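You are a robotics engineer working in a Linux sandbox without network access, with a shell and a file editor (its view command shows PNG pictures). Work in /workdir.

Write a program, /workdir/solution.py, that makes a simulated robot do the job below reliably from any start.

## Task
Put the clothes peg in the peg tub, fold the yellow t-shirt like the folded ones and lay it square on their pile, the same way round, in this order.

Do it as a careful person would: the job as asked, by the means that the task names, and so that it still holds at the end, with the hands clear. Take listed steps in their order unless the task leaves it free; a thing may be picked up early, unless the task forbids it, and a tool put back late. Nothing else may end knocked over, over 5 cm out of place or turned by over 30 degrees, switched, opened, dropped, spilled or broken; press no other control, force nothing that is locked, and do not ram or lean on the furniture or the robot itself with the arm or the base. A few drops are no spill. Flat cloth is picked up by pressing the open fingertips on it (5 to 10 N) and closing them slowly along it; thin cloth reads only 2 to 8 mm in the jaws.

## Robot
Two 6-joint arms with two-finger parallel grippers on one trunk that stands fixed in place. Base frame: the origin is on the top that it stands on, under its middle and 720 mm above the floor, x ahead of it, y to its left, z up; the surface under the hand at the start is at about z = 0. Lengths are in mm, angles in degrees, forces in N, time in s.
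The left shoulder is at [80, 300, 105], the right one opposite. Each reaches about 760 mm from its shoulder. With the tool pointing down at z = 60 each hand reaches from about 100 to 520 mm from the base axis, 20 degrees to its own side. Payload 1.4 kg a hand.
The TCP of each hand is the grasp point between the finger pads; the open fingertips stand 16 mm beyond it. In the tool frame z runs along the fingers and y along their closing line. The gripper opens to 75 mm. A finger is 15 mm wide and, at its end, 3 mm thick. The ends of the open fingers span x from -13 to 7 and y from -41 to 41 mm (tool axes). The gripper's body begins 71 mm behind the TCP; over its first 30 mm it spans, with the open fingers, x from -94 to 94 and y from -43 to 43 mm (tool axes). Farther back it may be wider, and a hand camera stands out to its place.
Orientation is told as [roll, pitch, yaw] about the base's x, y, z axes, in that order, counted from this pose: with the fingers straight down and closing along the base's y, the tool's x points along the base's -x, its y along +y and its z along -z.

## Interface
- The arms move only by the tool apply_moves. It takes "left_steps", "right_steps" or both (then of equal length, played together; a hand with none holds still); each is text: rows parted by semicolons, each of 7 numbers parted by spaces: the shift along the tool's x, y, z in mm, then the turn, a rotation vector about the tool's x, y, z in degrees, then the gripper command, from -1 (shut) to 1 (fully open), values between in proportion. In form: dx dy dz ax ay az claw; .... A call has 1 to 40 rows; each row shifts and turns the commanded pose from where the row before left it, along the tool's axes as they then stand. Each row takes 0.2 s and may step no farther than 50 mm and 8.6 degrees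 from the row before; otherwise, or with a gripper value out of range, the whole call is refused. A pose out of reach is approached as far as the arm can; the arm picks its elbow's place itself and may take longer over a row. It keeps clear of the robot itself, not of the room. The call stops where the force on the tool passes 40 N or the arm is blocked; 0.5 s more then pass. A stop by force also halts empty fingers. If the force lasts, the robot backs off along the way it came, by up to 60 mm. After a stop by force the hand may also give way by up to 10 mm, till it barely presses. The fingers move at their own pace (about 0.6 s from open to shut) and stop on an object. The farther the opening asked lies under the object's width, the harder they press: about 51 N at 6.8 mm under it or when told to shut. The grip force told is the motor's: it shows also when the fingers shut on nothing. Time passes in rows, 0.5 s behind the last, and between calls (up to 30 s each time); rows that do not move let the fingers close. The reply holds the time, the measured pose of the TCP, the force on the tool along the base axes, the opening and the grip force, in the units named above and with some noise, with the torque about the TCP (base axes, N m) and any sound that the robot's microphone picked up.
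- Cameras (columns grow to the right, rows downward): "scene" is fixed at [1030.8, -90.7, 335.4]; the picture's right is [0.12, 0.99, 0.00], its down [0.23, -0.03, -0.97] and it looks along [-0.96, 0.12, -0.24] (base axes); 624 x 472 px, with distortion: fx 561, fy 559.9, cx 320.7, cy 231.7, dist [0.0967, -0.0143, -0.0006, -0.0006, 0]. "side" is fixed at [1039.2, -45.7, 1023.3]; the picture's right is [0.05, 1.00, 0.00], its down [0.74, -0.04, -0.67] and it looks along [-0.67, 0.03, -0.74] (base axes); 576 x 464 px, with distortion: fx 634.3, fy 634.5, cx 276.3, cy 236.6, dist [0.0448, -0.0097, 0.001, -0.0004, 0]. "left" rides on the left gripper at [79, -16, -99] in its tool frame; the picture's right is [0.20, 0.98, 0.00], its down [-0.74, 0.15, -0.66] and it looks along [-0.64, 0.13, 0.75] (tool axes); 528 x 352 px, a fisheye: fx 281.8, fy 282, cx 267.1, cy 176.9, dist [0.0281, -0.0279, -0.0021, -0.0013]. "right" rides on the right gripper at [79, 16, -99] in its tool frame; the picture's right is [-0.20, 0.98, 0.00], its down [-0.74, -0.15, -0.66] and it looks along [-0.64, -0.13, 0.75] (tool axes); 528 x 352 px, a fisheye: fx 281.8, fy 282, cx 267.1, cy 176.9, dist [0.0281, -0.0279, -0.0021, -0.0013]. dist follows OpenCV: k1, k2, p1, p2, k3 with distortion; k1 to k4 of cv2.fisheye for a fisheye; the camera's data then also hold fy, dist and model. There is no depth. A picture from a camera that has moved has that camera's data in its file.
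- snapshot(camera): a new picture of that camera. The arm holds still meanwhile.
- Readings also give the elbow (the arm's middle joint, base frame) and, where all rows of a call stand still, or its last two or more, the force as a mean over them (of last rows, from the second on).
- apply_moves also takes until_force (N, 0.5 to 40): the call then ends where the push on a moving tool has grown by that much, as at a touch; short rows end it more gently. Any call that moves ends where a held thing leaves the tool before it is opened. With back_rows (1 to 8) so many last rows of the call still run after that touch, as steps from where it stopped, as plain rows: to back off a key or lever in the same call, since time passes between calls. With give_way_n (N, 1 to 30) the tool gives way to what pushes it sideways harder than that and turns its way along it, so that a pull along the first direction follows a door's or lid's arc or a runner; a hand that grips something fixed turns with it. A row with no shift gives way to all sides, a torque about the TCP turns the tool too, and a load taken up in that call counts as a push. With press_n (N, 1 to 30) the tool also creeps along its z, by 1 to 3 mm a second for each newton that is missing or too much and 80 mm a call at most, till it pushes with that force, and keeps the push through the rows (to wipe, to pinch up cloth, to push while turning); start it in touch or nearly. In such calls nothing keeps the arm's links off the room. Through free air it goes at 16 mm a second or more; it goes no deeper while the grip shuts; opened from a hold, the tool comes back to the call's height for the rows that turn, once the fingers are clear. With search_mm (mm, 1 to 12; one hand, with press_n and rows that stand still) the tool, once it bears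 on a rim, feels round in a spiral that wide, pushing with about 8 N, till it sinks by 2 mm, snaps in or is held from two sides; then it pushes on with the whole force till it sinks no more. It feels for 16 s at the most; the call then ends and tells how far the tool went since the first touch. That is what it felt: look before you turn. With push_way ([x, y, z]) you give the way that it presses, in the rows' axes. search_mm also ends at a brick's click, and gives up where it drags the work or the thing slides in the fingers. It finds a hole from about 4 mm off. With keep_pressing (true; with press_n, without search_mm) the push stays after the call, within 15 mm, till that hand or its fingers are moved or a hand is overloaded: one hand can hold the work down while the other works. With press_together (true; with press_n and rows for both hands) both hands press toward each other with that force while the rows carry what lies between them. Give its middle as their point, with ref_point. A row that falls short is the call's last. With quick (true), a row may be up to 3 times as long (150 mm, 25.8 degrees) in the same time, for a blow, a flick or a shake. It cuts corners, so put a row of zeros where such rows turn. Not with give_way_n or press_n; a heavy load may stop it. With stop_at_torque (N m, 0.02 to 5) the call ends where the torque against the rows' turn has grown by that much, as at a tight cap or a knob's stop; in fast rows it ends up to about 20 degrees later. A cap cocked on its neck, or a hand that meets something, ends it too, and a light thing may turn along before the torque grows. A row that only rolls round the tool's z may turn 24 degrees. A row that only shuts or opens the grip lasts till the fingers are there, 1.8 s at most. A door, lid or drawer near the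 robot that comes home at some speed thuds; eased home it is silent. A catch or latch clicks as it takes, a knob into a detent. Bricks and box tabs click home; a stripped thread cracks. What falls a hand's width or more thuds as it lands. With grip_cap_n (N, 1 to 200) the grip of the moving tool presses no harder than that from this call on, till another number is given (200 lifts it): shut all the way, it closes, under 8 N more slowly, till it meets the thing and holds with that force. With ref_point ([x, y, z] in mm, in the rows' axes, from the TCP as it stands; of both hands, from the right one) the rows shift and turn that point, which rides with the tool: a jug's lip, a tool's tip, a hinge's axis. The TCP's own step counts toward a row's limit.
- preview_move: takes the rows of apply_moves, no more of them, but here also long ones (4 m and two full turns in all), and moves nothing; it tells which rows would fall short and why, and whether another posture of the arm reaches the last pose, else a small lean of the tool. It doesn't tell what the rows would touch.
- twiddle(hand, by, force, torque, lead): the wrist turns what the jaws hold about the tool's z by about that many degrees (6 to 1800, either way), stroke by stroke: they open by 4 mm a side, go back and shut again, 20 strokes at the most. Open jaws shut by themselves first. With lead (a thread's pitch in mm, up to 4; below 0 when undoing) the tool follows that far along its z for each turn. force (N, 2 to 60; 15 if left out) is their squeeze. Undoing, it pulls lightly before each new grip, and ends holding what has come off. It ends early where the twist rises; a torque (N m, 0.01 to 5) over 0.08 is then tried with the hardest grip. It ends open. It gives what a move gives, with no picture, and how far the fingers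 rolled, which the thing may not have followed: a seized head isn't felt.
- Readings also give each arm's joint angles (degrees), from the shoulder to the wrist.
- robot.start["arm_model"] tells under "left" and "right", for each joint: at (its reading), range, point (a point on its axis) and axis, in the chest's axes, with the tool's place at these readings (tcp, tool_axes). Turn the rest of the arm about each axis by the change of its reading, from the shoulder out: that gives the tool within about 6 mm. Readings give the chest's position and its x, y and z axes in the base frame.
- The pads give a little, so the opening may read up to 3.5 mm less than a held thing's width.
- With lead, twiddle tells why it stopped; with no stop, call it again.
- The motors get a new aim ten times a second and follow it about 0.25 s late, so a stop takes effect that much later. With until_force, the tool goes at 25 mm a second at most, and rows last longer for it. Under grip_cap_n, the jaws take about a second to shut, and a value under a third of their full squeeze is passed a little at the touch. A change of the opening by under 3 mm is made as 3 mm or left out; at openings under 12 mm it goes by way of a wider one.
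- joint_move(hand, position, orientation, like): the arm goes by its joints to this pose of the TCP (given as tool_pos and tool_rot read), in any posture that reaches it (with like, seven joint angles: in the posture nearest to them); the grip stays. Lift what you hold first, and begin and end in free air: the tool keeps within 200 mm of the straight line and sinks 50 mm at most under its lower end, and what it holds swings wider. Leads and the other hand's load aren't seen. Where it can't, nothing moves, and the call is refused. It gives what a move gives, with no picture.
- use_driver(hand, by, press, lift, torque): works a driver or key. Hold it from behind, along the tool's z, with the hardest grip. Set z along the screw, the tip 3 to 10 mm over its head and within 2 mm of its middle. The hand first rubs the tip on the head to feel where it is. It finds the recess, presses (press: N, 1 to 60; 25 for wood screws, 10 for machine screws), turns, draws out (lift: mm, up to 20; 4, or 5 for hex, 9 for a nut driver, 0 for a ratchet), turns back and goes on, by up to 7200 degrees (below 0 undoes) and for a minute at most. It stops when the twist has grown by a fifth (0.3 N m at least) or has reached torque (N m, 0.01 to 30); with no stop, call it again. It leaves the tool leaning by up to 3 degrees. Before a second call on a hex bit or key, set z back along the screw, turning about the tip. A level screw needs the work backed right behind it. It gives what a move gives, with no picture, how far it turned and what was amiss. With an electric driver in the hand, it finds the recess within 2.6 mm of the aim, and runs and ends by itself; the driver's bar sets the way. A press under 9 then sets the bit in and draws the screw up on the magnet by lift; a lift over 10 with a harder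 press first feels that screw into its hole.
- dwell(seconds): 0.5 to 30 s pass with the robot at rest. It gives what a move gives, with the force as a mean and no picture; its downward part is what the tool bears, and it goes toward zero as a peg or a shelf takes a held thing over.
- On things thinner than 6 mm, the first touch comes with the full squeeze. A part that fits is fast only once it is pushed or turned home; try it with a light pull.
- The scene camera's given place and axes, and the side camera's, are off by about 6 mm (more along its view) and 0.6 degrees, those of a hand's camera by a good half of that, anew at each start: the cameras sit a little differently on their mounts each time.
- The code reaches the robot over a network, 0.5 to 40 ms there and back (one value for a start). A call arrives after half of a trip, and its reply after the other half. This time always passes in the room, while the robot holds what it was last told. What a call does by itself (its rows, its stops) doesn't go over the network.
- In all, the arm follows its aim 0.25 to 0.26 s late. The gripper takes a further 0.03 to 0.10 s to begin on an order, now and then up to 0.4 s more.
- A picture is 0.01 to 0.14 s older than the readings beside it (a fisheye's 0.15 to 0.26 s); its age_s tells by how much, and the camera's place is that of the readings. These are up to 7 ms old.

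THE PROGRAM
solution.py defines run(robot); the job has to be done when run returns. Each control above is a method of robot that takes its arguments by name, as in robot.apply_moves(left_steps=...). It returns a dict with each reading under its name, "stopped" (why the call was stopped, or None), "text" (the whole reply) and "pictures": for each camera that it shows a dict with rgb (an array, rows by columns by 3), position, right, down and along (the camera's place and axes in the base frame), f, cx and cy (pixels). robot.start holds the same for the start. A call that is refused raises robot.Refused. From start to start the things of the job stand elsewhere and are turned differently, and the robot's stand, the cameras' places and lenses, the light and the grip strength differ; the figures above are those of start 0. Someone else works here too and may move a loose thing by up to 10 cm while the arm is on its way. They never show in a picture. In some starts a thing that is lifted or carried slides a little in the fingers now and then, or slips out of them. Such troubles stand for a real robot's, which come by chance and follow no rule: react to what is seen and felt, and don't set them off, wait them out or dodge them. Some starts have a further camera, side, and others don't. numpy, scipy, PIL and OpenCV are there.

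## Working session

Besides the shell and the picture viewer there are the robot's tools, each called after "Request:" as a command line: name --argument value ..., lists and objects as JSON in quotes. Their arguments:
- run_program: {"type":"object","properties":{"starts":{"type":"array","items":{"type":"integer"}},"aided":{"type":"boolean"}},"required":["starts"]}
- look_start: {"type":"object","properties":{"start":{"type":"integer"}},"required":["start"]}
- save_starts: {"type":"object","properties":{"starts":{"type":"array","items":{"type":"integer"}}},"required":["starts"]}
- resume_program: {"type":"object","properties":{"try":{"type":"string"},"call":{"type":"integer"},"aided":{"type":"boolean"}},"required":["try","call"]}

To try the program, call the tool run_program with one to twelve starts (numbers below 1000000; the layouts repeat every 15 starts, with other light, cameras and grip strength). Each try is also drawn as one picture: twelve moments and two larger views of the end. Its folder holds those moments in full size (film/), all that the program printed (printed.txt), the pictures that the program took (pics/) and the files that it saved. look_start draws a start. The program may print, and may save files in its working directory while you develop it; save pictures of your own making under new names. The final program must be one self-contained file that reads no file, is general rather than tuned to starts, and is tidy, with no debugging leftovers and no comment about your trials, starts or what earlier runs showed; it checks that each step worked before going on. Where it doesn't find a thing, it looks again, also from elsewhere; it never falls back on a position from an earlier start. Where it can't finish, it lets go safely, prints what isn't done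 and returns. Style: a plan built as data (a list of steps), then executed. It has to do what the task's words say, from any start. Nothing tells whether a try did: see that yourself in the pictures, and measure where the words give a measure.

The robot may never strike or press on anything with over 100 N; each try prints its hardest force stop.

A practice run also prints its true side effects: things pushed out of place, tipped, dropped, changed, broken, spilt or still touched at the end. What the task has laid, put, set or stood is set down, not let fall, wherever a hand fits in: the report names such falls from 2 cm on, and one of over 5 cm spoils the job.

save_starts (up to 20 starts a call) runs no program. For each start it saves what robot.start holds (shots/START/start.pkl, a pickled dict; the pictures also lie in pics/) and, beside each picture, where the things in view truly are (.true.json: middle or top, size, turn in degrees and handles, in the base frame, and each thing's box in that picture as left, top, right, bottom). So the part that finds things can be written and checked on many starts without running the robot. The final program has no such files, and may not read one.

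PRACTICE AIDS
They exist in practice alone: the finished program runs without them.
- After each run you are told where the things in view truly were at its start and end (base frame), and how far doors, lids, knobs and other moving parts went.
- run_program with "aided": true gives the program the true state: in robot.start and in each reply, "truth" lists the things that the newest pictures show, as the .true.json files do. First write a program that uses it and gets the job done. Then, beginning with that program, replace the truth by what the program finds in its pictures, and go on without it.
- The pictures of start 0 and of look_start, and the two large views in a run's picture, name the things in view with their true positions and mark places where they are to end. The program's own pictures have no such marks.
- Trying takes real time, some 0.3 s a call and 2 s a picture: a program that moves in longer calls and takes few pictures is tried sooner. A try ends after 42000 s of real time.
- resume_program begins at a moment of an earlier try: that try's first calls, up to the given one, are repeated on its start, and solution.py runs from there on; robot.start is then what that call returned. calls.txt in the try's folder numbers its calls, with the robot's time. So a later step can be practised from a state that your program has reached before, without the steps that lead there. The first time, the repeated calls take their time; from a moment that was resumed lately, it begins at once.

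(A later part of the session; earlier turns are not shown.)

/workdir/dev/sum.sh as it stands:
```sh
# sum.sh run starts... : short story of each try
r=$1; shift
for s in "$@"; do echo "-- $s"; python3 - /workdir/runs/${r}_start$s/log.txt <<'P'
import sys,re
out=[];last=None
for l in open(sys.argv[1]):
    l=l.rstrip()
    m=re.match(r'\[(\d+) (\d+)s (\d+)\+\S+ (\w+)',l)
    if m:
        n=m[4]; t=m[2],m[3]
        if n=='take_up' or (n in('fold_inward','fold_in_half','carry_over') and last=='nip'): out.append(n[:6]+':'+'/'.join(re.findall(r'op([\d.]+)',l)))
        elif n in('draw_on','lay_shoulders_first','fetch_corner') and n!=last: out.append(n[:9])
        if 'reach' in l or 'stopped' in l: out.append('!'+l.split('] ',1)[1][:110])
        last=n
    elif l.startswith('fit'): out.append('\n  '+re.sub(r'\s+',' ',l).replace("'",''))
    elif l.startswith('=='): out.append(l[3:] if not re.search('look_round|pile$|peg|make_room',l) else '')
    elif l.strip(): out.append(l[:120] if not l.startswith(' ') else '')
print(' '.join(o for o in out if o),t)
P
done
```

Request:
run_program --starts '[105,106,107,108,109,110,111,112,113,115,118,119]' --aided true

```text
start 105: the program ran to its end; ended at 168 s after 132 calls; force stops 0; side effects: st tee is still touched; picture: runs/043_start105/film.png
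truly, at the start (base frame, mm): clothes peg middle [438.0, -93.0, 9.0], turned 17.0 degrees; tub top [285.0, -222.0, 4.0], turned 76.0 degrees; yellow t-shirt middle [300.0, 235.0, 26.0], its own corners (two of the hem, then the upper outer ends) [[351.0, 266.0, 6.0], [332.0, 216.0, 2.0], [285.0, 267.0, 1.0], [324.0, 91.0, 7.0]], the middle of its top edge [266.0, 191.0, 2.0], 21% lying open; peg tub middle [285.0, -222.0, 25.0], turned 76.0 degrees; price sign middle [363.0, -535.0, 48.0], turned 90.0 degrees; coin plate middle [415.0, -535.0, 38.0], turned 90.0 degrees; parts block middle [383.0, -535.0, 24.0], turned 90.0 degrees; centre rod middle [310.0, -535.0, 70.0], turned 90.0 degrees; chute plate middle [475.0, -535.0, 35.0], turned 90.0 degrees; dosing wheel middle [213.0, -535.0, 21.0], turned 90.0 degrees; folded yellow t-shirt middle [216.0, 572.0, 31.0], turned 102.0 degrees; folded yellow t-shirt middle [222.0, 584.0, 52.0], turned 101.0 degrees; folded yellow t-shirt middle [220.0, 579.0, 10.0], turned 99.0 degrees; coin box middle [392.0, -661.0, 51.0], turned 105.0 degrees; domed lid middle [248.0, -665.0, 24.0], turned 90.0 degrees
truly, at the end (base frame, mm): clothes peg middle [479.0, -294.0, 13.0], turned -1.0 degrees; tub top [483.0, -294.0, 4.0], turned 90.0 degrees; yellow t-shirt middle [283.0, -7.0, 6.0], its own corners (two of the hem, then the upper outer ends) [[512.0, 28.0, 50.0], [497.0, -98.0, 41.0], [151.0, -257.0, 1.0], [200.0, 259.0, 15.0]], the middle of its top edge [68.0, 15.0, 2.0], 83% lying open; peg tub middle [483.0, -294.0, 25.0], turned 90.0 degrees; chute plate middle [475.0, -535.0, 35.0], turned 90.0 degrees; coin plate middle [415.0, -535.0, 38.0], turned 90.0 degrees; parts block middle [383.0, -535.0, 24.0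], turned 90.0 degrees
truly, parts that move: window handle turns from 0 (shut) to 90 (open) degrees: 0 at the start, 0 to 0 on the way, 0 at the end

start 106: the program ran to its end; ended at 207 s after 165 calls; force stops 0; side effects: st tee is still touched; picture: runs/043_start106/film.png
truly, at the start (base frame, mm): clothes peg middle [396.0, -100.0, 9.0], turned 107.0 degrees; tub top [283.0, -115.0, 4.0], turned -83.0 degrees; yellow t-shirt middle [275.0, 207.0, 26.0], its own corners (two of the hem, then the upper outer ends) [[329.0, 232.0, 6.0], [304.0, 184.0, 2.0], [264.0, 240.0, 1.0], [281.0, 61.0, 7.0]], the middle of its top edge [236.0, 167.0, 2.0], 20% lying open; peg tub middle [283.0, -115.0, 25.0], turned -83.0 degrees; folded yellow t-shirt middle [253.0, 509.0, 31.0], turned 116.0 degrees; folded yellow t-shirt middle [256.0, 515.0, 52.0], turned 115.0 degrees; folded yellow t-shirt middle [255.0, 517.0, 10.0], turned 113.0 degrees; chute plate middle [425.0, -585.0, 35.0], turned 90.0 degrees; coin plate middle [365.0, -585.0, 38.0], turned 90.0 degrees; price sign middle [313.0, -585.0, 48.0], turned 90.0 degrees; parts block middle [333.0, -585.0, 24.0], turned 90.0 degrees; centre rod middle [260.0, -585.0, 70.0], turned 90.0 degrees; dosing wheel middle [163.0, -585.0, 21.0], turned 90.0 degrees; coin box middle [342.0, -711.0, 51.0], turned 105.0 degrees
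truly, at the end (base frame, mm): clothes peg middle [432.0, -349.0, 13.0], turned 0.0 degrees; yellow t-shirt middle [265.0, -15.0, 8.0], its own corners (two of the hem, then the upper outer ends) [[433.0, 49.0, 60.0], [410.0, -123.0, 46.0], [188.0, -255.0, 1.0], [184.0, 242.0, 9.0]], the middle of its top edge [76.0, -6.0, 2.0], 75% lying open; peg tub middle [429.0, -348.0, 25.0], turned -90.0 degrees

start 107: the program ran to its end; ended at 283 s after 232 calls; force stops 0; side effects: st tee is still touched; picture: runs/043_start107/film.png
truly, at the start (base frame, mm): clothes peg middle [441.0, -139.0, 9.0], turned -84.0 degrees; tub top [193.0, -6.0, 4.0], turned 173.0 degrees; yellow t-shirt middle [290.0, 246.0, 26.0], its own corners (two of the hem, then the upper outer ends) [[342.0, 276.0, 6.0], [322.0, 226.0, 2.0], [276.0, 278.0, 1.0], [310.0, 102.0, 7.0]], the middle of its top edge [255.0, 203.0, 2.0], 20% lying open; price sign middle [363.0, -535.0, 48.0], turned 90.0 degrees; coin plate middle [415.0, -535.0, 38.0], turned 90.0 degrees; parts block middle [383.0, -535.0, 24.0], turned 90.0 degrees; chute plate middle [475.0, -535.0, 35.0], turned 90.0 degrees; centre rod middle [310.0, -535.0, 70.0], turned 90.0 degrees; folded yellow t-shirt middle [237.0, 533.0, 52.0], turned 70.0 degrees; folded yellow t-shirt middle [232.0, 532.0, 31.0], turned 71.0 degrees; folded yellow t-shirt middle [239.0, 534.0, 10.0], turned 68.0 degrees; dosing wheel middle [213.0, -535.0, 21.0], turned 90.0 degrees; peg tub middle [193.0, -6.0, 25.0], turned 173.0 degrees; coin box middle [392.0, -661.0, 51.0], turned 105.0 degrees; domed lid middle [248.0, -665.0, 24.0], turned 90.0 degrees
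truly, at the end (base frame, mm): clothes peg middle [473.0, -297.0, 13.0], turned -89.0 degrees; tub top [474.0, -296.0, 4.0], turned -180.0 degrees; yellow t-shirt middle [281.0, -22.0, 3.0], its own corners (two of the hem, then the upper outer ends) [[515.0, 174.0, 11.0], [552.0, -167.0, 2.0], [200.0, -265.0, 1.0], [135.0, 224.0, 11.0]], the middle of its top edge [66.0, -50.0, 2.0], 97% lying open; dosing wheel middle [213.0, -535.0, 21.0], turned 90.0 degrees; centre rod middle [310.0, -535.0, 70.0], turned 90.0 degrees; peg tub middle [474.0, -296.0, 25.0], turned -180.0 degrees; price sign middle [363.0, -535.0, 48.0], turned 90.0 degrees; folded yellow t-shirt middle [232.0, 532.0, 31.0], turned 71.0 degrees; parts block middle [383.0, -535.0, 24.0], turned 90.0 degrees; folded yellow t-shirt middle [237.0, 533.0, 52.0], turned 70.0 degrees; coin plate middle [415.0, -535.0, 38.0], turned 90.0 degrees; folded yellow t-shirt middle [239.0, 534.0, 10.0], turned 68.0 degrees
truly, parts that move: window handle turns from 0 (shut) to 90 (open) degrees: 0 at the start, 0 to 0 on the way, 0 at the end
Trying again: a move was cut short (out of reach).
Trying again: a move was cut short (out of reach).
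Trying again: a move was cut short (out of reach).
Trying again: a move was cut short (out of reach).
Trying again: a move was cut short (out of reach).
Trying again: a move was cut short (out of reach).
Trying again: a move was cut short (out of reach).
Trying again: a move was cut short (out of reach).
Trying again: a move was cut short (out of reach).
Trying again: a move was cut short (out of reach).
Trying again: something is in the way of the right hand.
Trying again: a move was cut short (out of reach).

start 108: the program ran to its end; ended at 200 s after 159 calls; force stops 0; side effects: st tee is still touched; picture: runs/043_start108/film.png
truly, at the start (base frame, mm): clothes peg middle [292.0, -249.0, 9.0], turned -141.0 degrees; tub top [304.0, -72.0, 4.0], turned 103.0 degrees; yellow t-shirt middle [313.0, 272.0, 26.0], its own corners (two of the hem, then the upper outer ends) [[365.0, 302.0, 6.0], [345.0, 252.0, 2.0], [300.0, 304.0, 1.0], [333.0, 128.0, 7.0]], the middle of its top edge [278.0, 229.0, 2.0], 20% lying open; price sign middle [363.0, -535.0, 48.0], turned 90.0 degrees; coin plate middle [415.0, -535.0, 38.0], turned 90.0 degrees; parts block middle [383.0, -535.0, 24.0], turned 90.0 degrees; chute plate middle [475.0, -535.0, 35.0], turned 90.0 degrees; centre rod middle [310.0, -535.0, 70.0], turned 90.0 degrees; peg tub middle [304.0, -72.0, 25.0], turned 103.0 degrees; folded yellow t-shirt middle [198.0, 532.0, 52.0], turned 85.0 degrees; folded yellow t-shirt middle [194.0, 530.0, 31.0], turned 86.0 degrees; dosing wheel middle [213.0, -535.0, 21.0], turned 90.0 degrees; folded yellow t-shirt middle [200.0, 538.0, 10.0], turned 83.0 degrees; coin box middle [392.0, -661.0, 51.0], turned 105.0 degrees; domed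 lid middle [248.0, -665.0, 24.0], turned 90.0 degrees
truly, at the end (base frame, mm): clothes peg middle [489.0, -299.0, 13.0], turned -178.0 degrees; tub top [491.0, -300.0, 4.0], turned 90.0 degrees; yellow t-shirt middle [293.0, -8.0, 6.0], its own corners (two of the hem, then the upper outer ends) [[518.0, 28.0, 46.0], [507.0, -104.0, 44.0], [157.0, -257.0, 1.0], [216.0, 254.0, 14.0]], the middle of its top edge [76.0, 13.0, 2.0], 83% lying open; peg tub middle [491.0, -300.0, 25.0], turned 90.0 degrees; chute plate middle [475.0, -535.0, 35.0], turned 90.0 degrees; coin plate middle [415.0, -535.0, 38.0], turned 90.0 degrees; parts block middle [383.0, -535.0, 24.0], turned 90.0 degrees

start 109: the program ran to its end; ended at 157 s after 126 calls; force stops 0; side effects: st tee is still touched; picture: runs/043_start109/film.png
truly, at the start (base frame, mm): clothes peg middle [330.0, -42.0, 9.0], turned 71.0 degrees; tub top [459.0, -180.0, 4.0], turned 176.0 degrees; yellow t-shirt middle [303.0, 218.0, 26.0], its own corners (two of the hem, then the upper outer ends) [[353.0, 251.0, 6.0], [335.0, 200.0, 2.0], [287.0, 249.0, 1.0], [331.0, 75.0, 7.0]], the middle of its top edge [270.0, 173.0, 2.0], 20% lying open; peg tub middle [459.0, -180.0, 25.0], turned 176.0 degrees; price sign middle [363.0, -535.0, 48.0], turned 90.0 degrees; coin plate middle [415.0, -535.0, 38.0], turned 90.0 degrees; parts block middle [383.0, -535.0, 24.0], turned 90.0 degrees; chute plate middle [475.0, -535.0, 35.0], turned 90.0 degrees; centre rod middle [310.0, -535.0, 70.0], turned 90.0 degrees; dosing wheel middle [213.0, -535.0, 21.0], turned 90.0 degrees; folded yellow t-shirt middle [244.0, 624.0, 52.0], turned 60.0 degrees; folded yellow t-shirt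 middle [238.0, 619.0, 31.0], turned 61.0 degrees; coin box middle [392.0, -661.0, 51.0], turned 105.0 degrees; folded yellow t-shirt middle [246.0, 622.0, 10.0], turned 58.0 degrees; domed lid middle [248.0, -665.0, 24.0], turned 90.0 degrees
truly, at the end (base frame, mm): clothes peg middle [484.0, -301.0, 13.0], turned 1.0 degrees; tub top [482.0, -304.0, 4.0], turned -179.0 degrees; yellow t-shirt middle [284.0, 7.0, 7.0], its own corners (two of the hem, then the upper outer ends) [[520.0, 90.0, 59.0], [505.0, -100.0, 63.0], [145.0, -244.0, 9.0], [192.0, 255.0, 6.0]], the middle of its top edge [66.0, 27.0, 2.0], 86% lying open; peg tub middle [482.0, -304.0, 25.0], turned -179.0 degrees; chute plate middle [475.0, -535.0, 35.0], turned 90.0 degrees; coin plate middle [415.0, -535.0, 38.0], turned 90.0 degrees
truly, parts that move: window handle turns from 0 (shut) to 90 (open) degrees: 0 at the start, 0 to 0 on the way, 0 at the end

start 110: the program ran to its end; ended at 199 s after 155 calls; force stops 0; side effects: st tee is still touched; picture: runs/043_start110/film.png
truly, at the start (base frame, mm): clothes peg middle [381.0, -64.0, 9.0], turned -85.0 degrees; tub top [251.0, -104.0, 4.0], turned -49.0 degrees; yellow t-shirt middle [300.0, 264.0, 26.0], its own corners (two of the hem, then the upper outer ends) [[357.0, 282.0, 6.0], [326.0, 238.0, 2.0], [294.0, 299.0, 1.0], [287.0, 119.0, 7.0]], the middle of its top edge [256.0, 230.0, 2.0], 20% lying open; price sign middle [363.0, -535.0, 48.0], turned 90.0 degrees; coin plate middle [415.0, -535.0, 38.0], turned 90.0 degrees; parts block middle [383.0, -535.0, 24.0], turned 90.0 degrees; centre rod middle [310.0, -535.0, 70.0], turned 90.0 degrees; peg tub middle [251.0, -104.0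, 25.0], turned -49.0 degrees; chute plate middle [475.0, -535.0, 35.0], turned 90.0 degrees; dosing wheel middle [213.0, -535.0, 21.0], turned 90.0 degrees; folded yellow t-shirt middle [211.0, 564.0, 31.0], turned 121.0 degrees; folded yellow t-shirt middle [213.0, 570.0, 52.0], turned 120.0 degrees; folded yellow t-shirt middle [213.0, 572.0, 10.0], turned 118.0 degrees; coin box middle [392.0, -661.0, 51.0], turned 105.0 degrees; domed lid middle [248.0, -665.0, 24.0], turned 90.0 degrees
truly, at the end (base frame, mm): clothes peg middle [480.0, -298.0, 13.0], turned -177.0 degrees; tub top [479.0, -297.0, 4.0], turned -90.0 degrees; yellow t-shirt middle [286.0, -1.0, 7.0], its own corners (two of the hem, then the upper outer ends) [[520.0, 38.0, 44.0], [485.0, -104.0, 51.0], [155.0, -245.0, 1.0], [209.0, 270.0, 12.0]], the middle of its top edge [71.0, 24.0, 2.0], 83% lying open; peg tub middle [479.0, -297.0, 25.0], turned -90.0 degrees; chute plate middle [475.0, -535.0, 35.0], turned 90.0 degrees; coin plate middle [415.0, -535.0, 38.0], turned 90.0 degrees; parts block middle [383.0, -535.0, 24.0], turned 90.0 degrees; price sign middle [363.0, -535.0, 48.0], turned 90.0 degrees
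truly, parts that move: window handle turns from 0 (shut) to 90 (open) degrees: 0 at the start, 0 to 0 on the way, 0 at the end

start 111: the program ran to its end; ended at 184 s after 148 calls; force stops 0; side effects: st tee is still touched; picture: runs/043_start111/film.png
truly, at the start (base frame, mm): clothes peg middle [397.0, -127.0, 9.0], turned 177.0 degrees; tub top [140.0, -86.0, 4.0], turned 65.0 degrees; yellow t-shirt middle [302.0, 233.0, 26.0], its own corners (two of the hem, then the upper outer ends) [[361.0, 239.0, 6.0], [322.0, 202.0, 2.0], [302.0, 268.0, 1.0], [260.0, 93.0, 7.0]], the middle of its top edge [252.0, 208.0, 2.0], 20% lying open; price sign middle [363.0, -535.0, 48.0], turned 90.0 degrees; coin plate middle [415.0, -535.0, 38.0], turned 90.0 degrees; folded yellow t-shirt middle [315.0, 529.0, 52.0], turned 81.0 degrees; folded yellow t-shirt middle [311.0, 531.0, 31.0], turned 82.0 degrees; parts block middle [383.0, -535.0, 24.0], turned 90.0 degrees; centre rod middle [310.0, -535.0, 70.0], turned 90.0 degrees; chute plate middle [475.0, -535.0, 35.0], turned 90.0 degrees; folded yellow t-shirt middle [317.0, 538.0, 10.0], turned 80.0 degrees; dosing wheel middle [213.0, -535.0, 21.0], turned 90.0 degrees; peg tub middle [140.0, -86.0, 25.0], turned 65.0 degrees; coin box middle [392.0, -661.0, 51.0], turned 105.0 degrees; domed lid middle [248.0, -665.0, 24.0], turned 90.0 degrees
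truly, at the end (base frame, mm): clothes peg middle [473.0, -304.0, 13.0], turned -93.0 degrees; tub top [478.0, -297.0, 4.0], turned 89.0 degrees; yellow t-shirt middle [288.0, 5.0, 6.0], its own corners (two of the hem, then the upper outer ends) [[509.0, 80.0, 41.0], [509.0, -61.0, 47.0], [170.0, -253.0, 13.0], [184.0, 261.0, 9.0]], the middle of its top edge [68.0, 16.0, 2.0], 84% lying open; peg tub middle [478.0, -297.0, 25.0], turned 89.0 degrees
truly, parts that move: window handle turns from 0 (shut) to 90 (open) degrees: 0 at the start, 0 to 0 on the way, 0 at the end

start 112: the program ran to its end; ended at 392 s after 308 calls; force stops 0; side effects: none; picture: runs/043_start112/film.png
truly, at the start (base frame, mm): clothes peg middle [348.0, -465.0, 9.0], turned -73.0 degrees; tub top [266.0, -316.0, 4.0], turned 75.0 degrees; yellow t-shirt middle [206.0, -28.0, 26.0], its own corners (two of the hem, then the upper outer ends) [[264.0, -13.0, 6.0], [231.0, -56.0, 2.0], [201.0, 6.0, 1.0], [188.0, -173.0, 7.0]], the middle of its top edge [161.0, -61.0, 2.0], 20% lying open; folded yellow t-shirt middle [285.0, 341.0, 52.0], turned 65.0 degrees; folded yellow t-shirt middle [280.0, 337.0, 31.0], turned 66.0 degrees; folded yellow t-shirt middle [287.0, 339.0, 10.0], turned 64.0 degrees; centre rod middle [260.0, -785.0, 70.0], turned 90.0 degrees; dosing wheel middle [163.0, -785.0, 21.0], turned 90.0 degrees; parts block middle [333.0, -785.0, 24.0], turned 90.0 degrees; domed lid middle [198.0, -915.0, 24.0], turned 90.0 degrees; peg tub middle [266.0, -316.0, 25.0], turned 75.0 degrees; coin box middle [342.0, -911.0, 51.0], turned 105.0 degrees
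truly, at the end (base frame, mm): clothes peg middle [431.0, -550.0, 13.0], turned 0.0 degrees; tub top [435.0, -552.0, 4.0], turned 90.0 degrees; yellow t-shirt middle [254.0, -98.0, 12.0], its own corners (two of the hem, then the upper outer ends) [[454.0, -205.0, 2.0], [323.0, 76.0, 2.0], [273.0, 123.0, 1.0], [234.0, -374.0, 14.0]], the middle of its top edge [248.0, -134.0, 6.0], 49% lying open; folded yellow t-shirt middle [285.0, 341.0, 52.0], turned 65.0 degrees; folded yellow t-shirt middle [280.0, 337.0, 31.0], turned 66.0 degrees; folded yellow t-shirt middle [287.0, 339.0, 10.0], turned 64.0 degrees
truly, parts that move: window handle turns from 0 (shut) to 90 (open) degrees: 0 at the start, 0 to 0 on the way, 0 at the end

start 113: the program ran to its end; ended at 258 s after 202 calls; force stops 0; side effects: none; picture: runs/043_start113/film.png
truly, at the start (base frame, mm): clothes peg middle [486.0, -260.0, 9.0], turned 110.0 degrees; tub top [327.0, -165.0, 4.0], turned 27.0 degrees; yellow t-shirt middle [279.0, 263.0, 26.0], its own corners (two of the hem, then the upper outer ends) [[337.0, 276.0, 6.0], [303.0, 234.0, 2.0], [275.0, 297.0, 1.0], [254.0, 119.0, 7.0]], the middle of its top edge [232.0, 232.0, 2.0], 21% lying open; peg tub middle [327.0, -165.0, 25.0], turned 27.0 degrees; price sign middle [363.0, -535.0, 48.0], turned 90.0 degrees; coin plate middle [415.0, -535.0, 38.0], turned 90.0 degrees; parts block middle [383.0, -535.0, 24.0], turned 90.0 degrees; chute plate middle [475.0, -535.0, 35.0], turned 90.0 degrees; centre rod middle [310.0, -535.0, 70.0], turned 90.0 degrees; folded yellow t-shirt middle [264.0, 559.0, 52.0], turned 65.0 degrees; folded yellow t-shirt middle [259.0, 555.0, 31.0], turned 67.0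 degrees; folded yellow t-shirt middle [266.0, 557.0, 10.0], turned 64.0 degrees; dosing wheel middle [213.0, -535.0, 21.0], turned 90.0 degrees; coin box middle [392.0, -661.0, 51.0], turned 105.0 degrees; domed lid middle [248.0, -665.0, 24.0], turned 90.0 degrees
truly, at the end (base frame, mm): clothes peg middle [480.0, -302.0, 13.0], turned 179.0 degrees; tub top [479.0, -302.0, 4.0], turned 0.0 degrees; yellow t-shirt middle [281.0, -9.0, 3.0], its own corners (two of the hem, then the upper outer ends) [[546.0, 138.0, 5.0], [521.0, -200.0, 4.0], [149.0, -264.0, 2.0], [186.0, 253.0, 10.0]], the middle of its top edge [61.0, 5.0, 2.0], 98% lying open; dosing wheel middle [213.0, -535.0, 21.0], turned 90.0 degrees; folded yellow t-shirt middle [259.0, 555.0, 31.0], turned 67.0 degrees; folded yellow t-shirt middle [264.0, 559.0, 52.0], turned 65.0 degrees; folded yellow t-shirt middle [266.0, 557.0, 10.0], turned 64.0 degrees; peg tub middle [479.0, -302.0, 25.0], turned 0.0 degrees; centre rod middle [310.0, -535.0, 70.0], turned 90.0 degrees
truly, parts that move: window handle turns from 0 (shut) to 90 (open) degrees: 0 at the start, 0 to 0 on the way, 0 at the end
Trying again: something is in the way of the left hand.
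Trying again: something is in the way of the left hand.
Trying again: something is in the way of the left hand.
Trying again: something is in the way of the left hand.
Trying again: something is in the way of the left hand.
Trying again: something is in the way of the left hand.
Trying again: something is in the way of the left hand.
Trying again: something is in the way of the left hand.
Trying again: something is in the way of the left hand.
Trying again: something is in the way of the left hand.
Trying again: something is in the way of the left hand.

start 115: the program ran to its end; ended at 264 s after 204 calls; force stops 0; side effects: st tee is still touched; picture: runs/043_start115/film.png
truly, at the start (base frame, mm): clothes peg middle [374.0, -14.0, 9.0], turned 114.0 degrees; yellow t-shirt middle [216.0, 217.0, 26.0], its own corners (two of the hem, then the upper outer ends) [[264.0, 251.0, 6.0], [249.0, 200.0, 2.0], [199.0, 247.0, 1.0], [250.0, 75.0, 7.0]], the middle of its top edge [185.0, 170.0, 2.0], 20% lying open; peg tub middle [228.0, -201.0, 25.0], turned 34.0 degrees; chute plate middle [375.0, -535.0, 35.0], turned 90.0 degrees; coin plate middle [315.0, -535.0, 38.0], turned 90.0 degrees; parts block middle [283.0, -535.0, 24.0], turned 90.0 degrees; price sign middle [263.0, -535.0, 48.0], turned 90.0 degrees; centre rod middle [210.0, -535.0, 70.0], turned 90.0 degrees; dosing wheel middle [113.0, -535.0, 21.0], turned 90.0 degrees; coin box middle [292.0, -661.0, 51.0], turned 105.0 degrees; folded yellow t-shirt middle [173.0, 626.0, 31.0], turned 88.0 degrees; folded yellow t-shirt middle [177.0, 630.0, 52.0], turned 87.0 degrees; folded yellow t-shirt middle [179.0, 634.0, 10.0], turned 86.0 degrees
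truly, at the end (base frame, mm): clothes peg middle [382.0, -306.0, 13.0], turned 0.0 degrees; tub top [382.0, -306.0, 4.0], turned 2.0 degrees; yellow t-shirt middle [242.0, 7.0, 8.0], its own corners (two of the hem, then the upper outer ends) [[367.0, 88.0, 47.0], [377.0, -60.0, 66.0], [158.0, -257.0, 4.0], [154.0, 269.0, 5.0]], the middle of its top edge [60.0, 5.0, 2.0], 69% lying open; peg tub middle [382.0, -306.0, 25.0], turned 2.0 degrees

start 118: the program ran to its end; ended at 160 s after 128 calls; force stops 0; side effects: st tee is still touched; picture: runs/043_start118/film.png
truly, at the start (base frame, mm): clothes peg middle [417.0, -224.0, 9.0], turned -88.0 degrees; tub top [357.0, -58.0, 4.0], turned 11.0 degrees; yellow t-shirt middle [217.0, 256.0, 26.0], its own corners (two of the hem, then the upper outer ends) [[265.0, 293.0, 6.0], [251.0, 241.0, 2.0], [199.0, 286.0, 1.0], [257.0, 116.0, 7.0]], the middle of its top edge [189.0, 209.0, 2.0], 20% lying open; price sign middle [363.0, -535.0, 48.0], turned 90.0 degrees; coin plate middle [415.0, -535.0, 38.0], turned 90.0 degrees; parts block middle [383.0, -535.0, 24.0], turned 90.0 degrees; centre rod middle [310.0, -535.0, 70.0], turned 90.0 degrees; peg tub middle [357.0, -58.0, 25.0], turned 11.0 degrees; chute plate middle [475.0, -535.0, 35.0], turned 90.0 degrees; folded yellow t-shirt middle [341.0, 583.0, 31.0], turned 110.0 degrees; folded yellow t-shirt middle [345.0, 590.0, 52.0], turned 109.0 degrees; folded yellow t-shirt middle [343.0, 588.0, 10.0], turned 108.0 degrees; dosing wheel middle [213.0, -535.0, 21.0], turned 90.0 degrees; coin box middle [392.0, -661.0, 51.0], turned 105.0 degrees; domed lid middle [248.0, -665.0, 24.0], turned 90.0 degrees
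truly, at the end (base frame, mm): clothes peg middle [477.0, -292.0, 13.0], turned 179.0 degrees; tub top [471.0, -292.0, 4.0], turned 0.0 degrees; yellow t-shirt middle [284.0, 0.0, 8.0], its own corners (two of the hem, then the upper outer ends) [[510.0, 88.0, 47.0], [510.0, -69.0, 59.0], [191.0, -263.0, 5.0], [179.0, 194.0, 10.0]], the middle of its top edge [62.0, -8.0, 2.0], 82% lying open; peg tub middle [471.0, -292.0, 25.0], turned 0.0 degrees
truly, parts that move: window handle turns from 0 (shut) to 90 (open) degrees: 0 at the start, 0 to 0 on the way, 0 at the end

start 119: the program ran to its end; ended at 261 s after 214 calls; force stops 0; side effects: none; picture: runs/043_start119/film.png
truly, at the start (base frame, mm): clothes peg middle [390.0, -262.0, 9.0], turned -143.0 degrees; tub top [250.0, -352.0, 4.0], turned -83.0 degrees; yellow t-shirt middle [203.0, -73.0, 26.0], its own corners (two of the hem, then the upper outer ends) [[261.0, -60.0, 6.0], [227.0, -102.0, 2.0], [199.0, -39.0, 1.0], [180.0, -218.0, 7.0]], the middle of its top edge [157.0, -105.0, 2.0], 20% lying open; folded yellow t-shirt middle [323.0, 239.0, 52.0], turned 94.0 degrees; folded yellow t-shirt middle [316.0, 229.0, 31.0], turned 96.0 degrees; folded yellow t-shirt middle [320.0, 238.0, 10.0], turned 93.0 degrees; peg tub middle [250.0, -352.0, 25.0], turned -83.0 degrees
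truly, at the end (base frame, mm): clothes peg middle [446.0, -551.0, 13.0], turned 178.0 degrees; tub top [437.0, -552.0, 4.0], turned -90.0 degrees; yellow t-shirt middle [319.0, 111.0, 38.0], its own corners (two of the hem, then the upper outer ends) [[200.0, 147.0, 16.0], [342.0, 280.0, 81.0], [329.0, 64.0, 29.0], [272.0, 36.0, 32.0]], the middle of its top edge [218.0, -26.0, 2.0], 32% lying open; folded yellow t-shirt middle [323.0, 239.0, 52.0], turned 94.0 degrees; folded yellow t-shirt middle [316.0, 229.0, 31.0], turned 96.0 degrees; folded yellow t-shirt middle [320.0, 238.0, 10.0], turned 93.0 degrees; peg tub middle [437.0, -552.0, 25.0], turned -90.0 degrees
truly, parts that move: window handle turns from 0 (shut) to 90 (open) degrees: 0 at the start, 0 to 0 on the way, 0 at the end
```

```bash
cd /workdir && bash dev/sum.sh 043 105 106 107 108 109 110 111 112 113 115 118 119 2>&1 | cut -c1-420
```

```text
-- 105
spread_shirt 
  fit [406,223] 167 0.28 face 1 [0.9 0.3 0. 0. 0. 0. ] hem None take_u:2.4 take_u:2.9 draw_on 
  fit [197,11] -14 0.28 face 1 [0. 0.9 0. 0.1 0.1 0.3] hem ([472,-15], 173, 332) take_u:2.0/2.6 lay_shoul 
  fit [236,25] -6 0.48 face 1 [1. 0.8 0. 0.2 0.8 0.5] hem None take_u:2.0/2.9 draw_on 
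  fit [59,17] -4 0.66 face 1 [1. 0.7 0.8 0.5 1. 0.7] hem ([537,-17], 176, 335) fetch_hem fold_corners fold_i:2.6/3.7 !fold_inward left hand out of reach, approached as far as the arm can: row 1 (row 1: the arm would meet the oth FAILED ^^^ <run_path>.Trouble: a move was cut short (stopped in row 1 (left hand): the arm was blocked (arm near the other arm); th ('1540', '168')
-- 106
spread_shirt 
  fit [378,183] 160 0.27 face 1 [0.9 0.3 0. 0. 0. 0. ] hem None take_u:2.5 take_u:2.5 draw_on 
  fit [216,-3] -15 0.26 face 1 [0. 0.9 0. 0. 0.2 0.3] hem ([403,-16], 169, 326) take_u:2.2/2.5 lay_shoul 
  fit [187,37] -13 0.4 face 1 [0.9 0.1 0. 0.4 0.8 0.6] hem ([216,-73], 7, 341) take_u:2.2/2.9 draw_on 
  fit [38,20] -9 0.56 face 1 [0.9 0.2 0.7 0.9 0.8 0.4] hem ([493,-48], 178, 340) take_u:2.9/2.9 lay_shoul 
  fit [234,61] -6 0.36 face 1 [0.7 0.6 0. 0.2 0.6 0.4] hem None take_u:2.2/2.9 draw_on 
  fit [66,-7] 1 0.59 face 1 [1. 0.9 0.3 0.1 0.8 0.8] hem ([499,-38], -180, 344) fetch_hem fold_corners fold_i:2.5/2.5 !fold_inward stopped in row 7 (left hand): the arm was blocked (arm near the other arm); the commanded pose is  FAILED ^^^ <run_path>.Trouble: a move was cut short (stopped in row 7 (left hand): the arm was blocked (arm near the other arm); th ('2235', '207')
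-- 107
spread_shirt 
  fit [394,235] 165 0.28 face 1 [0.9 0.3 0. 0. 0. 0. ] hem None take_u:2.3 take_u:2.3 draw_on 
  fit [170,50] -4 0.37 face 1 [0.6 0.7 0.5 0.5 0.1 0.3] hem ([537,27], -179, 346) take_u:2.8/2.8 draw_on 
  fit [54,-44] 6 0.6 face 1 [0.7 0.9 0.8 0.7 0.9 0.6] hem ([532,-2], -174, 358) !nip right hand out of reach, approached as far as the arm can: row 12 (row 12: the arm would meet the robot's  !nip right hand out of reach, approached as far as the arm can: row 2 (row 2: the arm would meet the robot's bo !nip right hand out of reach, approached as far as the arm can: row 1 (row 1: the arm would meet the robot's bo RECO
  fit [55,-45] 6 0.61 face 1 [0.7 1. 0.8 0.7 0.9 0.6] hem ([532,-1], -173, 361) !nip right hand out of reach, approached as far as the arm can: row 12 (row 12: the arm would meet the robot's  !nip right hand out of reach, approached as far as the arm can: row 2 (row 2: the arm would meet the robot's bo !nip right hand out of reach, approached as far as the arm can: row 1 (row 1: the arm would meet the robot's bo RECO
  fit [55,-45] 6 0.6 face 1 [0.7 1. 0.8 0.7 0.9 0.6] hem ([533,-2], -174, 358) !nip right hand out of reach, approached as far as the arm can: row 12 (row 12: the arm would meet the robot's  !nip right hand out of reach, approached as far as the arm can: row 2 (row 2: the arm would meet the robot's bo !nip right hand out of reach, approached as far as the arm can: row 1 (row 1: the arm would meet the robot's bo RECOV
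  fit [55,-45] 6 0.6 face 1 [0.6 1. 0.7 0.7 0.9 0.6] hem ([532,-2], -174, 358) !nip right hand out of reach, approached as far as the arm can: row 12 (row 12: the arm would meet the robot's  !nip right hand out of reach, approached as far as the arm can: row 2 (row 2: the arm would meet the robot's bo !nip right hand out of reach, approached as far as the arm can: row 1 (row 1: the arm would meet the robot's bo RECOV
  fit [56,-46] 6 0.59 face 1 [0.7 1. 0.8 0.7 0.9 0.6] hem ([533,-2], -173, 358) !nip right hand out of reach, approached as far as the arm can: row 12 (row 12: the arm would meet the robot's  !nip right hand out of reach, approached as far as the arm can: row 2 (row 2: the arm would meet the robot's bo !nip right hand out of reach, approached as far as the arm can: row 1 (row 1: the arm would meet the robot's bo RECO
  fit [54,-45] 6 0.6 face 1 [0.7 1. 0.7 0.7 0.9 0.6] hem ([531,-2], -174, 358) !nip right hand out of reach, approached as far as the arm can: row 12 (row 12: the arm would meet the robot's  !nip right hand out of reach, approached as far as the arm can: row 2 (row 2: the arm would meet the robot's bo !nip right hand out of reach, approached as far as the arm can: row 1 (row 1: the arm would meet the robot's bo RECOV
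  fit [55,-45] 6 0.6 face 1 [0.7 1. 0.7 0.7 0.9 0.6] hem ([532,-2], -174, 358) !nip right hand out of reach, approached as far as the arm can: row 12 (row 12: the arm would meet the robot's  !nip right hand out of reach, approached as far as the arm can: row 2 (row 2: the arm would meet the robot's bo !nip right hand out of reach, approached as far as the arm can: row 1 (row 1: the arm would meet the robot's bo RECOV
  fit [55,-44] 6 0.61 face 1 [0.7 0.9 0.8 0.7 0.9 0.6] hem ([532,-2], -174, 358) !nip right hand out of reach, approached as far as the arm can: row 12 (row 12: the arm would meet the robot's  !nip right hand out of reach, approached as far as the arm can: row 2 (row 2: the arm would meet the robot's bo !nip right hand out of reach, approached as far as the arm can: row 1 (row 1: the arm would meet the robot's bo REC
  fit [56,-47] 6 0.57 face 1 [0.7 1. 0.7 0.6 0.9 0.5] hem ([533,-6], -173, 362) !nip right hand out of reach, approached as far as the arm can: row 12 (row 12: the arm would meet the robot's  !nip right hand out of reach, approached as far as the arm can: row 2 (row 2: the arm would meet the robot's bo !nip right hand out of reach, approached as far as the arm can: row 1 (row 1: the arm would meet the robot's bo RECO
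  fit [55,-45] 6 0.59 face 1 [0.6 1. 0.7 0.6 0.9 0.6] hem ([534,-3], -173, 361) !nip right hand out of reach, approached as far as the arm can: row 12 (row 12: the arm would meet the robot's  !nip right hand out of reach, approached as far as the arm can: row 2 (row 2: the arm would meet the robot's bo !nip right hand out of reach, approached as far as the arm can: row 1 (row 1: the arm would meet the robot's bo RECO
  fit [57,-45] 6 0.58 face 1 [0.7 1. 0.7 0.6 0.9 0.5] hem ([533,-3], -174, 360) !nip right hand out of reach, approached as far as the arm can: row 12 (row 12: the arm would meet the robot's  !nip right hand out of reach, approached as far as the arm can: row 2 (row 2: the arm would meet the robot's bo !nip right hand out of reach, approached as far as the arm can: row 1 (row 1: the arm would meet the robot's bo RECO
  fit [54,-44] 6 0.61 face 1 [0.7 0.9 0.8 0.7 0.9 0.6] hem ([530,-1], -174, 360) !nip right hand out of reach, approached as far as the arm can: row 12 (row 12: the arm would meet the robot's  !nip right hand out of reach, approached as far as the arm can: row 2 (row 2: the arm would meet the robot's bo !nip right hand out of reach, approached as far as the arm can: row 1 (row 1: the arm would meet the robot's bo REC
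-- 108
spread_shirt 
  fit [421,261] 165 0.26 face 1 [0.9 0.1 0. 0. 0. 0. ] hem None take_u:2.2 take_u:2.4 draw_on 
  fit [204,20] -21 0.29 face 1 [0. 1. 0. 0. 0.2 0.3] hem ([496,-16], 173, 338) take_u:1.8/2.8 lay_shoul 
  fit [213,24] -9 0.4 face 1 [0.9 0.1 0. 0.3 0.8 0.4] hem None take_u:1.8/1.8 draw_on 
  fit [65,19] -6 0.6 face 1 [0.9 0.3 0.8 0.8 0.9 0.5] hem ([536,-24], 173, 347) take_u:2.0/2.8 lay_shoul 
  fit [217,35] -11 0.43 face 1 [1. 0.2 0. 0.2 0.8 0.5] hem None take_u:1.8/1.8 draw_on 
  fit [71,15] -4 0.63 face 1 [0.9 0.7 0.8 0.6 0.8 0.9] hem ([548,-11], 176, 347) fetch_hem fold_corners fold_i:2.6/2.8 !fold_inward left hand out of reach, approached as far as the arm can: row 1 (row 1: the arm would meet the oth FAILED ^^^ <run_path>.Trouble: a move was cut short (stopped in row 1 (left hand): the arm was blocked (arm near the other arm); th ('1939', '200')
-- 109
spread_shirt 
  fit [408,208] 169 0.28 face 1 [0.9 0.4 0. 0. 0. 0. ] hem None take_u:2.3 take_u:2.7 draw_on 
  fit [204,15] 10 0.27 face 1 [0.9 0.1 0. 0. 0.2 0.2] hem ([460,-16], 173, 343) take_u:2.3/2.7 lay_shoul 
  fit [220,20] -8 0.46 face 1 [0.9 0.4 0. 0.2 0.7 0.8] hem None take_u:1.9/2.3 draw_on 
  fit [59,20] -5 0.62 face 1 [1. 0.9 0.7 0.7 0.9 0.7] hem ([539,-3], 176, 343) fetch_hem fold_corners fold_i:2.7/2.7 !fold_inward stopped in row 7 (left hand): the arm was blocked (arm near the other arm); the commanded pose is  FAILED ^^^ <run_path>.Trouble: a move was cut short (stopped in row 7 (left hand): the arm was blocked (arm near the other arm); th ('1432', '157')
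-- 110
spread_shirt 
  fit [395,228] 153 0.27 face 1 [0.9 0.3 0. 0. 0. 0. ] hem None take_u:2.5 take_u:1.8 draw_on 
  fit [156,-48] 9 0.31 face 1 [0.2 0.7 0.3 0.3 0.6 0.2] hem ([478,-9], 173, 336) take_u:2.9/2.9 lay_shoul 
  fit [209,29] -11 0.46 face 1 [0.9 0.1 0. 0.2 0.8 0.7] hem ([244,-84], 9, 344) take_u:2.2/2.9 draw_on 
  fit [52,10] -6 0.57 face 1 [0.9 0.3 0.8 0.8 0.9 0.4] hem ([526,-36], 171, 340) take_u:2.9/3.2 lay_shoul 
  fit [234,26] -6 0.42 face 1 [1. 0.7 0. 0.2 0.7 0.3] hem None take_u:2.2/2.2 draw_on 
  fit [64,19] -4 0.59 face 1 [1. 0.6 0.8 0.5 0.9 0.9] hem ([532,-23], 172, 341) fetch_hem fold_corners fold_i:1.8/3.2 !fold_inward left hand out of reach, approached as far as the arm can: row 7 (row 7: the arm would meet the oth FAILED ^^^ <run_path>.Trouble: a move was cut short (stopped in row 7 (left hand): the arm was blocked (arm near the other arm); th ('1895', '198')
-- 111
spread_shirt 
  fit [389,173] 139 0.26 face 1 [0.9 0.3 0. 0. 0. 0. ] hem None take_u:2.5 take_u:2.2 draw_on 
  fit [166,17] 1 0.36 face 1 [0.8 1. 0.4 0.3 0.1 0.3] hem ([489,10], 175, 341) take_u:2.5/3.1 draw_on 
  fit [96,-3] 2 0.32 face 1 [0.8 0.6 0.1 0. 0.7 0. ] hem ([487,-80], 164, 337) take_u:2.2/2.8 lay_shoul 
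  fit [231,49] -12 0.44 face 1 [1. 0.3 0. 0.2 0.7 0.7] hem None take_u:1.9/2.5 draw_on 
  fit [63,9] -2 0.64 face 1 [1. 0.8 0.9 0.8 0.9 0.8] hem ([542,-8], 178, 332) fetch_hem fold_corners fold_i:2.8/2.5 !fold_inward the left forearm leant on something, up to 4 N stopped in row 8 (left hand): the arm was blocked ( FAILED ^^^ <run_path>.Trouble: a move was cut short (stopped in row 8 (left hand): the arm was blocked (arm near the other arm); th ('1794', '184')
-- 112
spread_shirt 
  fit [306,-70] 149 0.26 face 1 [0.9 0.2 0. 0. 0. 0. ] hem None take_u:2.3 fetch_cor take_u:2.3 take_u:4.2 draw_on 
  fit [171,-54] -3 0.3 face 1 [0.8 0.7 0. 0. 0.1 0.3] hem ([178,-122], -2, 312) take_u:3.4 take_u:3.4 draw_on 
  fit [166,-58] 2 0.36 face 1 [0.7 0.8 0. 0. 0.3 0.4] hem None take_u:3.0/2.7 draw_on 
  fit [450,-216] 136 0.33 face -1 [0.9 0.6 0.1 0.7 0.2 0.2] hem None take_u:1.9 fetch_cor take_u:2.7 take_u:2.3 take_u:2.3 draw_on 
  fit [137,-44] -7 0.28 face 1 [0.6 0.7 0. 0. 0. 0.3] hem ([147,-108], -3, 336) take_u:3.0 take_u:2.7 draw_on 
  fit [303,-14] -147 0.33 face 1 [0.8 0.1 0.1 0. 0.7 0. ] hem None take_u:3.0 take_u:4.6 draw_on 
  fit [331,-12] -144 0.34 face 1 [0.8 0.2 0.1 0. 0.7 0. ] hem ([168,-103], -5, 347) take_u:3.4 fetch_cor take_u:3.0 take_u:2.3 draw_on 
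  fit [439,-59] -164 0.31 face 1 [0.7 0.7 0.2 0. 0. 0.4] hem ([195,-90], 1, 384) FAILED Traceback (most recent call last): SystemError: enough ('4728', '391')
-- 113
spread_shirt 
  fit [375,223] 149 0.26 face 1 [0.9 0.3 0. 0. 0. 0. ] hem None take_u:2.6 take_u:2.0 draw_on 
  fit [222,42] -23 0.26 face 1 [0. 0.9 0. 0. 0.2 0.3] hem ([491,30], 176, 341) take_u:2.2/3.2 lay_shoul 
  fit [224,33] -8 0.46 face 1 [0.8 0.9 0. 0.1 0.8 0.6] hem None take_u:1.8/2.2 draw_on 
  fit [58,14] -4 0.6 face 1 [1. 0.9 0.7 0.4 0.9 0.6] hem ([531,-25], 176, 343) !nip left hand out of reach, approached as far as the arm can: row 1 (row 1: the arm would meet the robot's bod RECOVER something is in the way of the left hand 
  fit [59,14] -4 0.61 face 1 [1. 0.9 0.6 0.5 0.9 0.7] hem ([536,-24], 176, 333) !nip left hand out of reach, approached as far as the arm can: row 1 (row 1: the arm would meet the robot's bod RECOVER something is in the way of the left hand 
  fit [58,15] -4 0.61 face 1 [1. 0.8 0.7 0.4 1. 0.7] hem ([534,-23], 176, 343) !nip left hand out of reach, approached as far as the arm can: row 1 (row 1: the arm would meet the robot's bod RECOVER something is in the way of the left hand 
  fit [58,16] -4 0.62 face 1 [1. 0.9 0.7 0.5 0.9 0.7] hem ([534,-21], 177, 339) !nip left hand out of reach, approached as far as the arm can: row 1 (row 1: the arm would meet the robot's bod RECOVER something is in the way of the left hand 
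  fit [58,15] -4 0.62 face 1 [1. 0.9 0.7 0.5 0.9 0.7] hem ([534,-26], 175, 337) !nip left hand out of reach, approached as far as the arm can: row 1 (row 1: the arm would meet the robot's bod RECOVER something is in the way of the left hand 
  fit [58,14] -4 0.61 face 1 [1. 0.9 0.7 0.5 0.9 0.7] hem ([536,-24], 176, 333) !nip left hand out of reach, approached as far as the arm can: row 1 (row 1: the arm would meet the robot's bod RECOVER something is in the way of the left hand 
  fit [60,18] -4 0.6 face 1 [1. 0.8 0.6 0.4 0.9 0.7] hem ([534,-23], 175, 347) !nip left hand out of reach, approached as far as the arm can: row 1 (row 1: the arm would meet the robot's bod RECOVER something is in the way of the left hand 
  fit [58,18] -5 0.61 face 1 [1. 0.9 0.7 0.4 0.9 0.6] hem ([532,-24], 175, 345) !nip left hand out of reach, approached as far as the arm can: row 1 (row 1: the arm would meet the robot's bod RECOVER something is in the way of the left hand 
  fit [58,15] -4 0.61 face 1 [1. 0.9 0.7 0.5 0.9 0.7] hem ([533,-24], 176, 341) !nip left hand out of reach, approached as far as the arm can: row 1 (row 1: the arm would meet the robot's bod RECOVER something is in the way of the left hand 
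  fit [58,14] -4 0.62 face 1 [1. 0.9 0.7 0.5 1. 0.7] hem ([533,-24], 176, 341) !nip left hand out of reach, approached as far as the arm can: row 1 (row 1: the arm would meet the robot's bod RECOVER something is in the way of the left hand 
  fit [58,14] -4 0.62 face 1 [1. 0.9 0.7 0.5 0.9 0.7] hem ([531,-24], 176, 345) !nip left hand out of reach, approached as far as the arm can: row 1 (row 1: the arm would meet the robot's bod RECOVER something is in the way of the left hand FAILED Traceback (most recent call last): <run_path>.Trouble: the t-shirt couldn't be spread out ('1507', '258')
-- 115
spread_shirt 
  fit [319,215] 171 0.26 face 1 [0.9 0.2 0. 0. 0. 0. ] hem None take_u:2.2 take_u:4.0 draw_on 
  fit [394,37] 177 0.29 face 1 [0.7 0.5 0. 0. 0.3 0.1] hem ([354,-26], 171, 349) take_u:2.5/2.8 lay_shoul 
  fit [176,45] -12 0.37 face 1 [0.9 0.1 0. 0.1 0.8 0.6] hem ([206,-68], 8, 339) take_u:1.9/2.8 draw_on 
  fit [44,17] -8 0.52 face 1 [1. 0.2 0.6 0.4 0.9 0.3] hem ([443,-51], 179, 350) take_u:2.2/2.2 lay_shoul 
  fit [453,-29] -175 0.3 face 1 [0.7 0.7 0. 0. 0.2 0.2] hem None take_u:2.5 take_u:2.2 draw_on 
  fit [149,22] 4 0.38 face 1 [0.2 1. 0.3 0.3 0.5 0.2] hem ([429,45], -171, 346) take_u:2.2/2.8 lay_shoul 
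  fit [211,37] -12 0.41 face 1 [0.7 0.4 0. 0.1 0.5 0.7] hem None take_u:3.4/2.5 draw_on 
  fit [54,2] 0 0.62 face 1 [0.9 0.9 0.6 0.6 0.9 0.9] hem ([445,4], 179, 336) fetch_hem fold_corners fold_i:2.2/1.9 !fold_inward left hand out of reach, approached as far as the arm can: row 1 (row 1: the arm would meet the oth FAILED ^ <run_path>.Trouble: a move was cut short (stopped in row 1 (left hand): the arm was blocked (forearm on the other arm);  ('3223', '264')
-- 118
spread_shirt 
  fit [193,155] 56 0.23 face 1 [0.4 0.3 0. 0. 0. 0. ] hem None take_u:2.6 take_u:3.3 draw_on 
  fit [200,47] 8 0.26 face 1 [0.9 0.3 0. 0. 0.2 0.2] hem ([473,25], 177, 346) take_u:3.5/3.1 lay_shoul 
  fit [231,56] -13 0.47 face 1 [0.9 0.9 0. 0.2 0.5 0.9] hem None take_u:3.3/2.6 draw_on 
  fit [60,-2] 0 0.59 face 1 [1. 0.9 0.9 0.9 0.4 0.9] hem ([534,1], -178, 342) fetch_hem fold_corners fold_i:2.9/3.5 !fold_inward left hand out of reach, approached as far as the arm can: row 1 (row 1: the arm would meet the oth FAILED ^^^ <run_path>.Trouble: a move was cut short (stopped in row 1 (left hand): the arm was blocked (arm near the other arm); th ('1507', '160')
-- 119
spread_shirt 
  fit [298,-119] 149 0.27 face 1 [0.9 0.3 0. 0. 0. 0. ] hem None take_u:2.5 fetch_cor take_u:2.9 take_u:2.9 draw_on 
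  fit [115,-274] 4 0.25 face 1 [0.1 0.9 0. 0.1 0.5 0.1] hem ([404,-224], 171, 328) take_u:1.8/2.5 lay_shoul 
  fit [209,-169] -10 0.45 face 1 [0.8 0.4 0. 0.2 0.8 0.9] hem None take_u:2.5/2.2 draw_on !draw_on right hand out of reach, approached as far as the arm can: row 1 (row 1: the arm would meet the robot' 
  fit [110,-144] -5 0.59 face 1 [1. 0.6 0.6 0.5 1. 0.6] hem ([493,-177], -180, 342) fetch_hem fold_corners fold_i:1.8/2.9 fold_sleeves fold_i:3.2 fold_i:2.9 fold_in_half fold_i:3.2/2.9 turn_over variant ('right', 170) pack [287,-160] -6 [224,242] out [-18,14] badge False pack [261,-67] 33 [239,170] out [-48,35] badge False look end {'centre': [319.0, 111.0, 38.0], 'corners': [[280.0, 286.0, 69.0], [204.0, -59.0, 2.0]
```

```bash
cd /workdir && tail -22 runs/043_start105/log.txt | cut -c1-330
```

```text
[119 1433s 155+4.4] draw_on |l [124,184,15]e[4,-6,1] h-128 t2 lv2 F[3,-1,3] op2.0 |r [124,-184,16]e[5,5,2] h128 t2 lv-1 F[0,2,2] op2.6
[120 1450s 156+1.4] let_go |l [120,191,102]e[1,2,-3] h-128 t2 lv2 F[2,-1,0] op35.9 |r [119,-191,104]e[0,-2,-3] h128 t2 lv-1 F[0,1,-1] op35.6
[121 1452s 159+2.7] overlook |l [341,194,337] h97 t62 lv-36 F[2,1,4] op74.8 |r [335,-200,341] h-100 t63 lv36 F[-1,2,-1] op74.6 T [[547,142,9],[517,-188,10],[151,-257,1],[185,263,16],[67,15,2]]
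fit [59,17] -4 0.66 face 1 [1.  0.7 0.8 0.5 1.  0.7] hem ('[537,-17]', 176, 335)
== fetch_hem
== fold_corners
[124 1456s 160+1.3] overlook |l [341,194,337] h97 t62 lv-36 F[0,-1,0] op74.8 |r [336,-200,342] h-100 t63 lv36 F[-1,0,-1] op74.6 T [[547,142,9],[517,-188,10],[151,-257,1],[185,263,16],[67,15,2]]
[127 1459s 162+2.0] nip |l [523,151,75]e[-1,2,-3] h-7 t18 lv-4 F[11,-3,3] op39.8 |r [489,-192,80]e[-1,0,2] h-5 t9 lv4 F[0,0,1] op39.6
[128 1460s 163+0.7] nip |l [524,150,41]e[0,1,-1] h-7 t18 lv-4 F[3,-2,2] op39.8 |r [490,-192,41]e[-1,0,0] h-5 t9 lv4 F[5,2,1] op39.6
[129 1460s 164+0.7] nip |l [524,150,19]e[0,1,1] h-7 t18 lv-4 F[6,-2,2] op39.8 |r [491,-190,21]e[1,1,4] h-5 t9 lv4 F[-12,-3,-1] op39.6
[130 1490s 166+1.7] nip |l [522,134,2]e[0,3,2] h-7 t18 lv-3 F[5,0,6] op2.9 |r [490,-178,2]e[-3,-5,3] h-5 t8 lv4 F[-6,-3,6] op3.7
[132 1540s 168+2.8] fold_inward left hand out of reach, approached as far as the arm can: row 1 (row 1: the arm would meet the other arm; short by 21.0 mm and 0.0 degrees) right hand out of reach, approached as far as the arm can: row 1 (row 1: the arm would meet the other arm; short by 13.0 mm and 0.0 degrees) stopped in row 1 
FAILED ^^^
  File "solution.py", line 1511, in fold_inward
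    job.go(**{hand: [at(hand, 45, 8, 0.55), at(hand, 90, 8, 0.8), at(hand, 135, 8, 0.55), at(hand, 180, 12)] for hand in nips},
    ~~~~~~^^^^^^^^^^^^^^^^^^^^^^^^^^^^^^^^^^^^^^^^^^^^^^^^^^^^^^^^^^^^^^^^^^^^^^^^^^^^^^^^^^^^^^^^^^^^^^^^^^^^^^^^^^^^^^^^^^^^^
           holding=nips, quick=True, speed=160)
           ^^^^^^^^^^^^^^^^^^^^^^^^^^^^^^^^^^^^
  File "solution.py", line 1009, in go
    raise Trouble(f"a move was cut short ({self.hands.reading['stopped'] or 'out of reach'})")
<run_path>.Trouble: a move was cut short (stopped in row 1 (left hand): the arm was blocked (arm near the other arm); the commanded pose is now the measured one)
```

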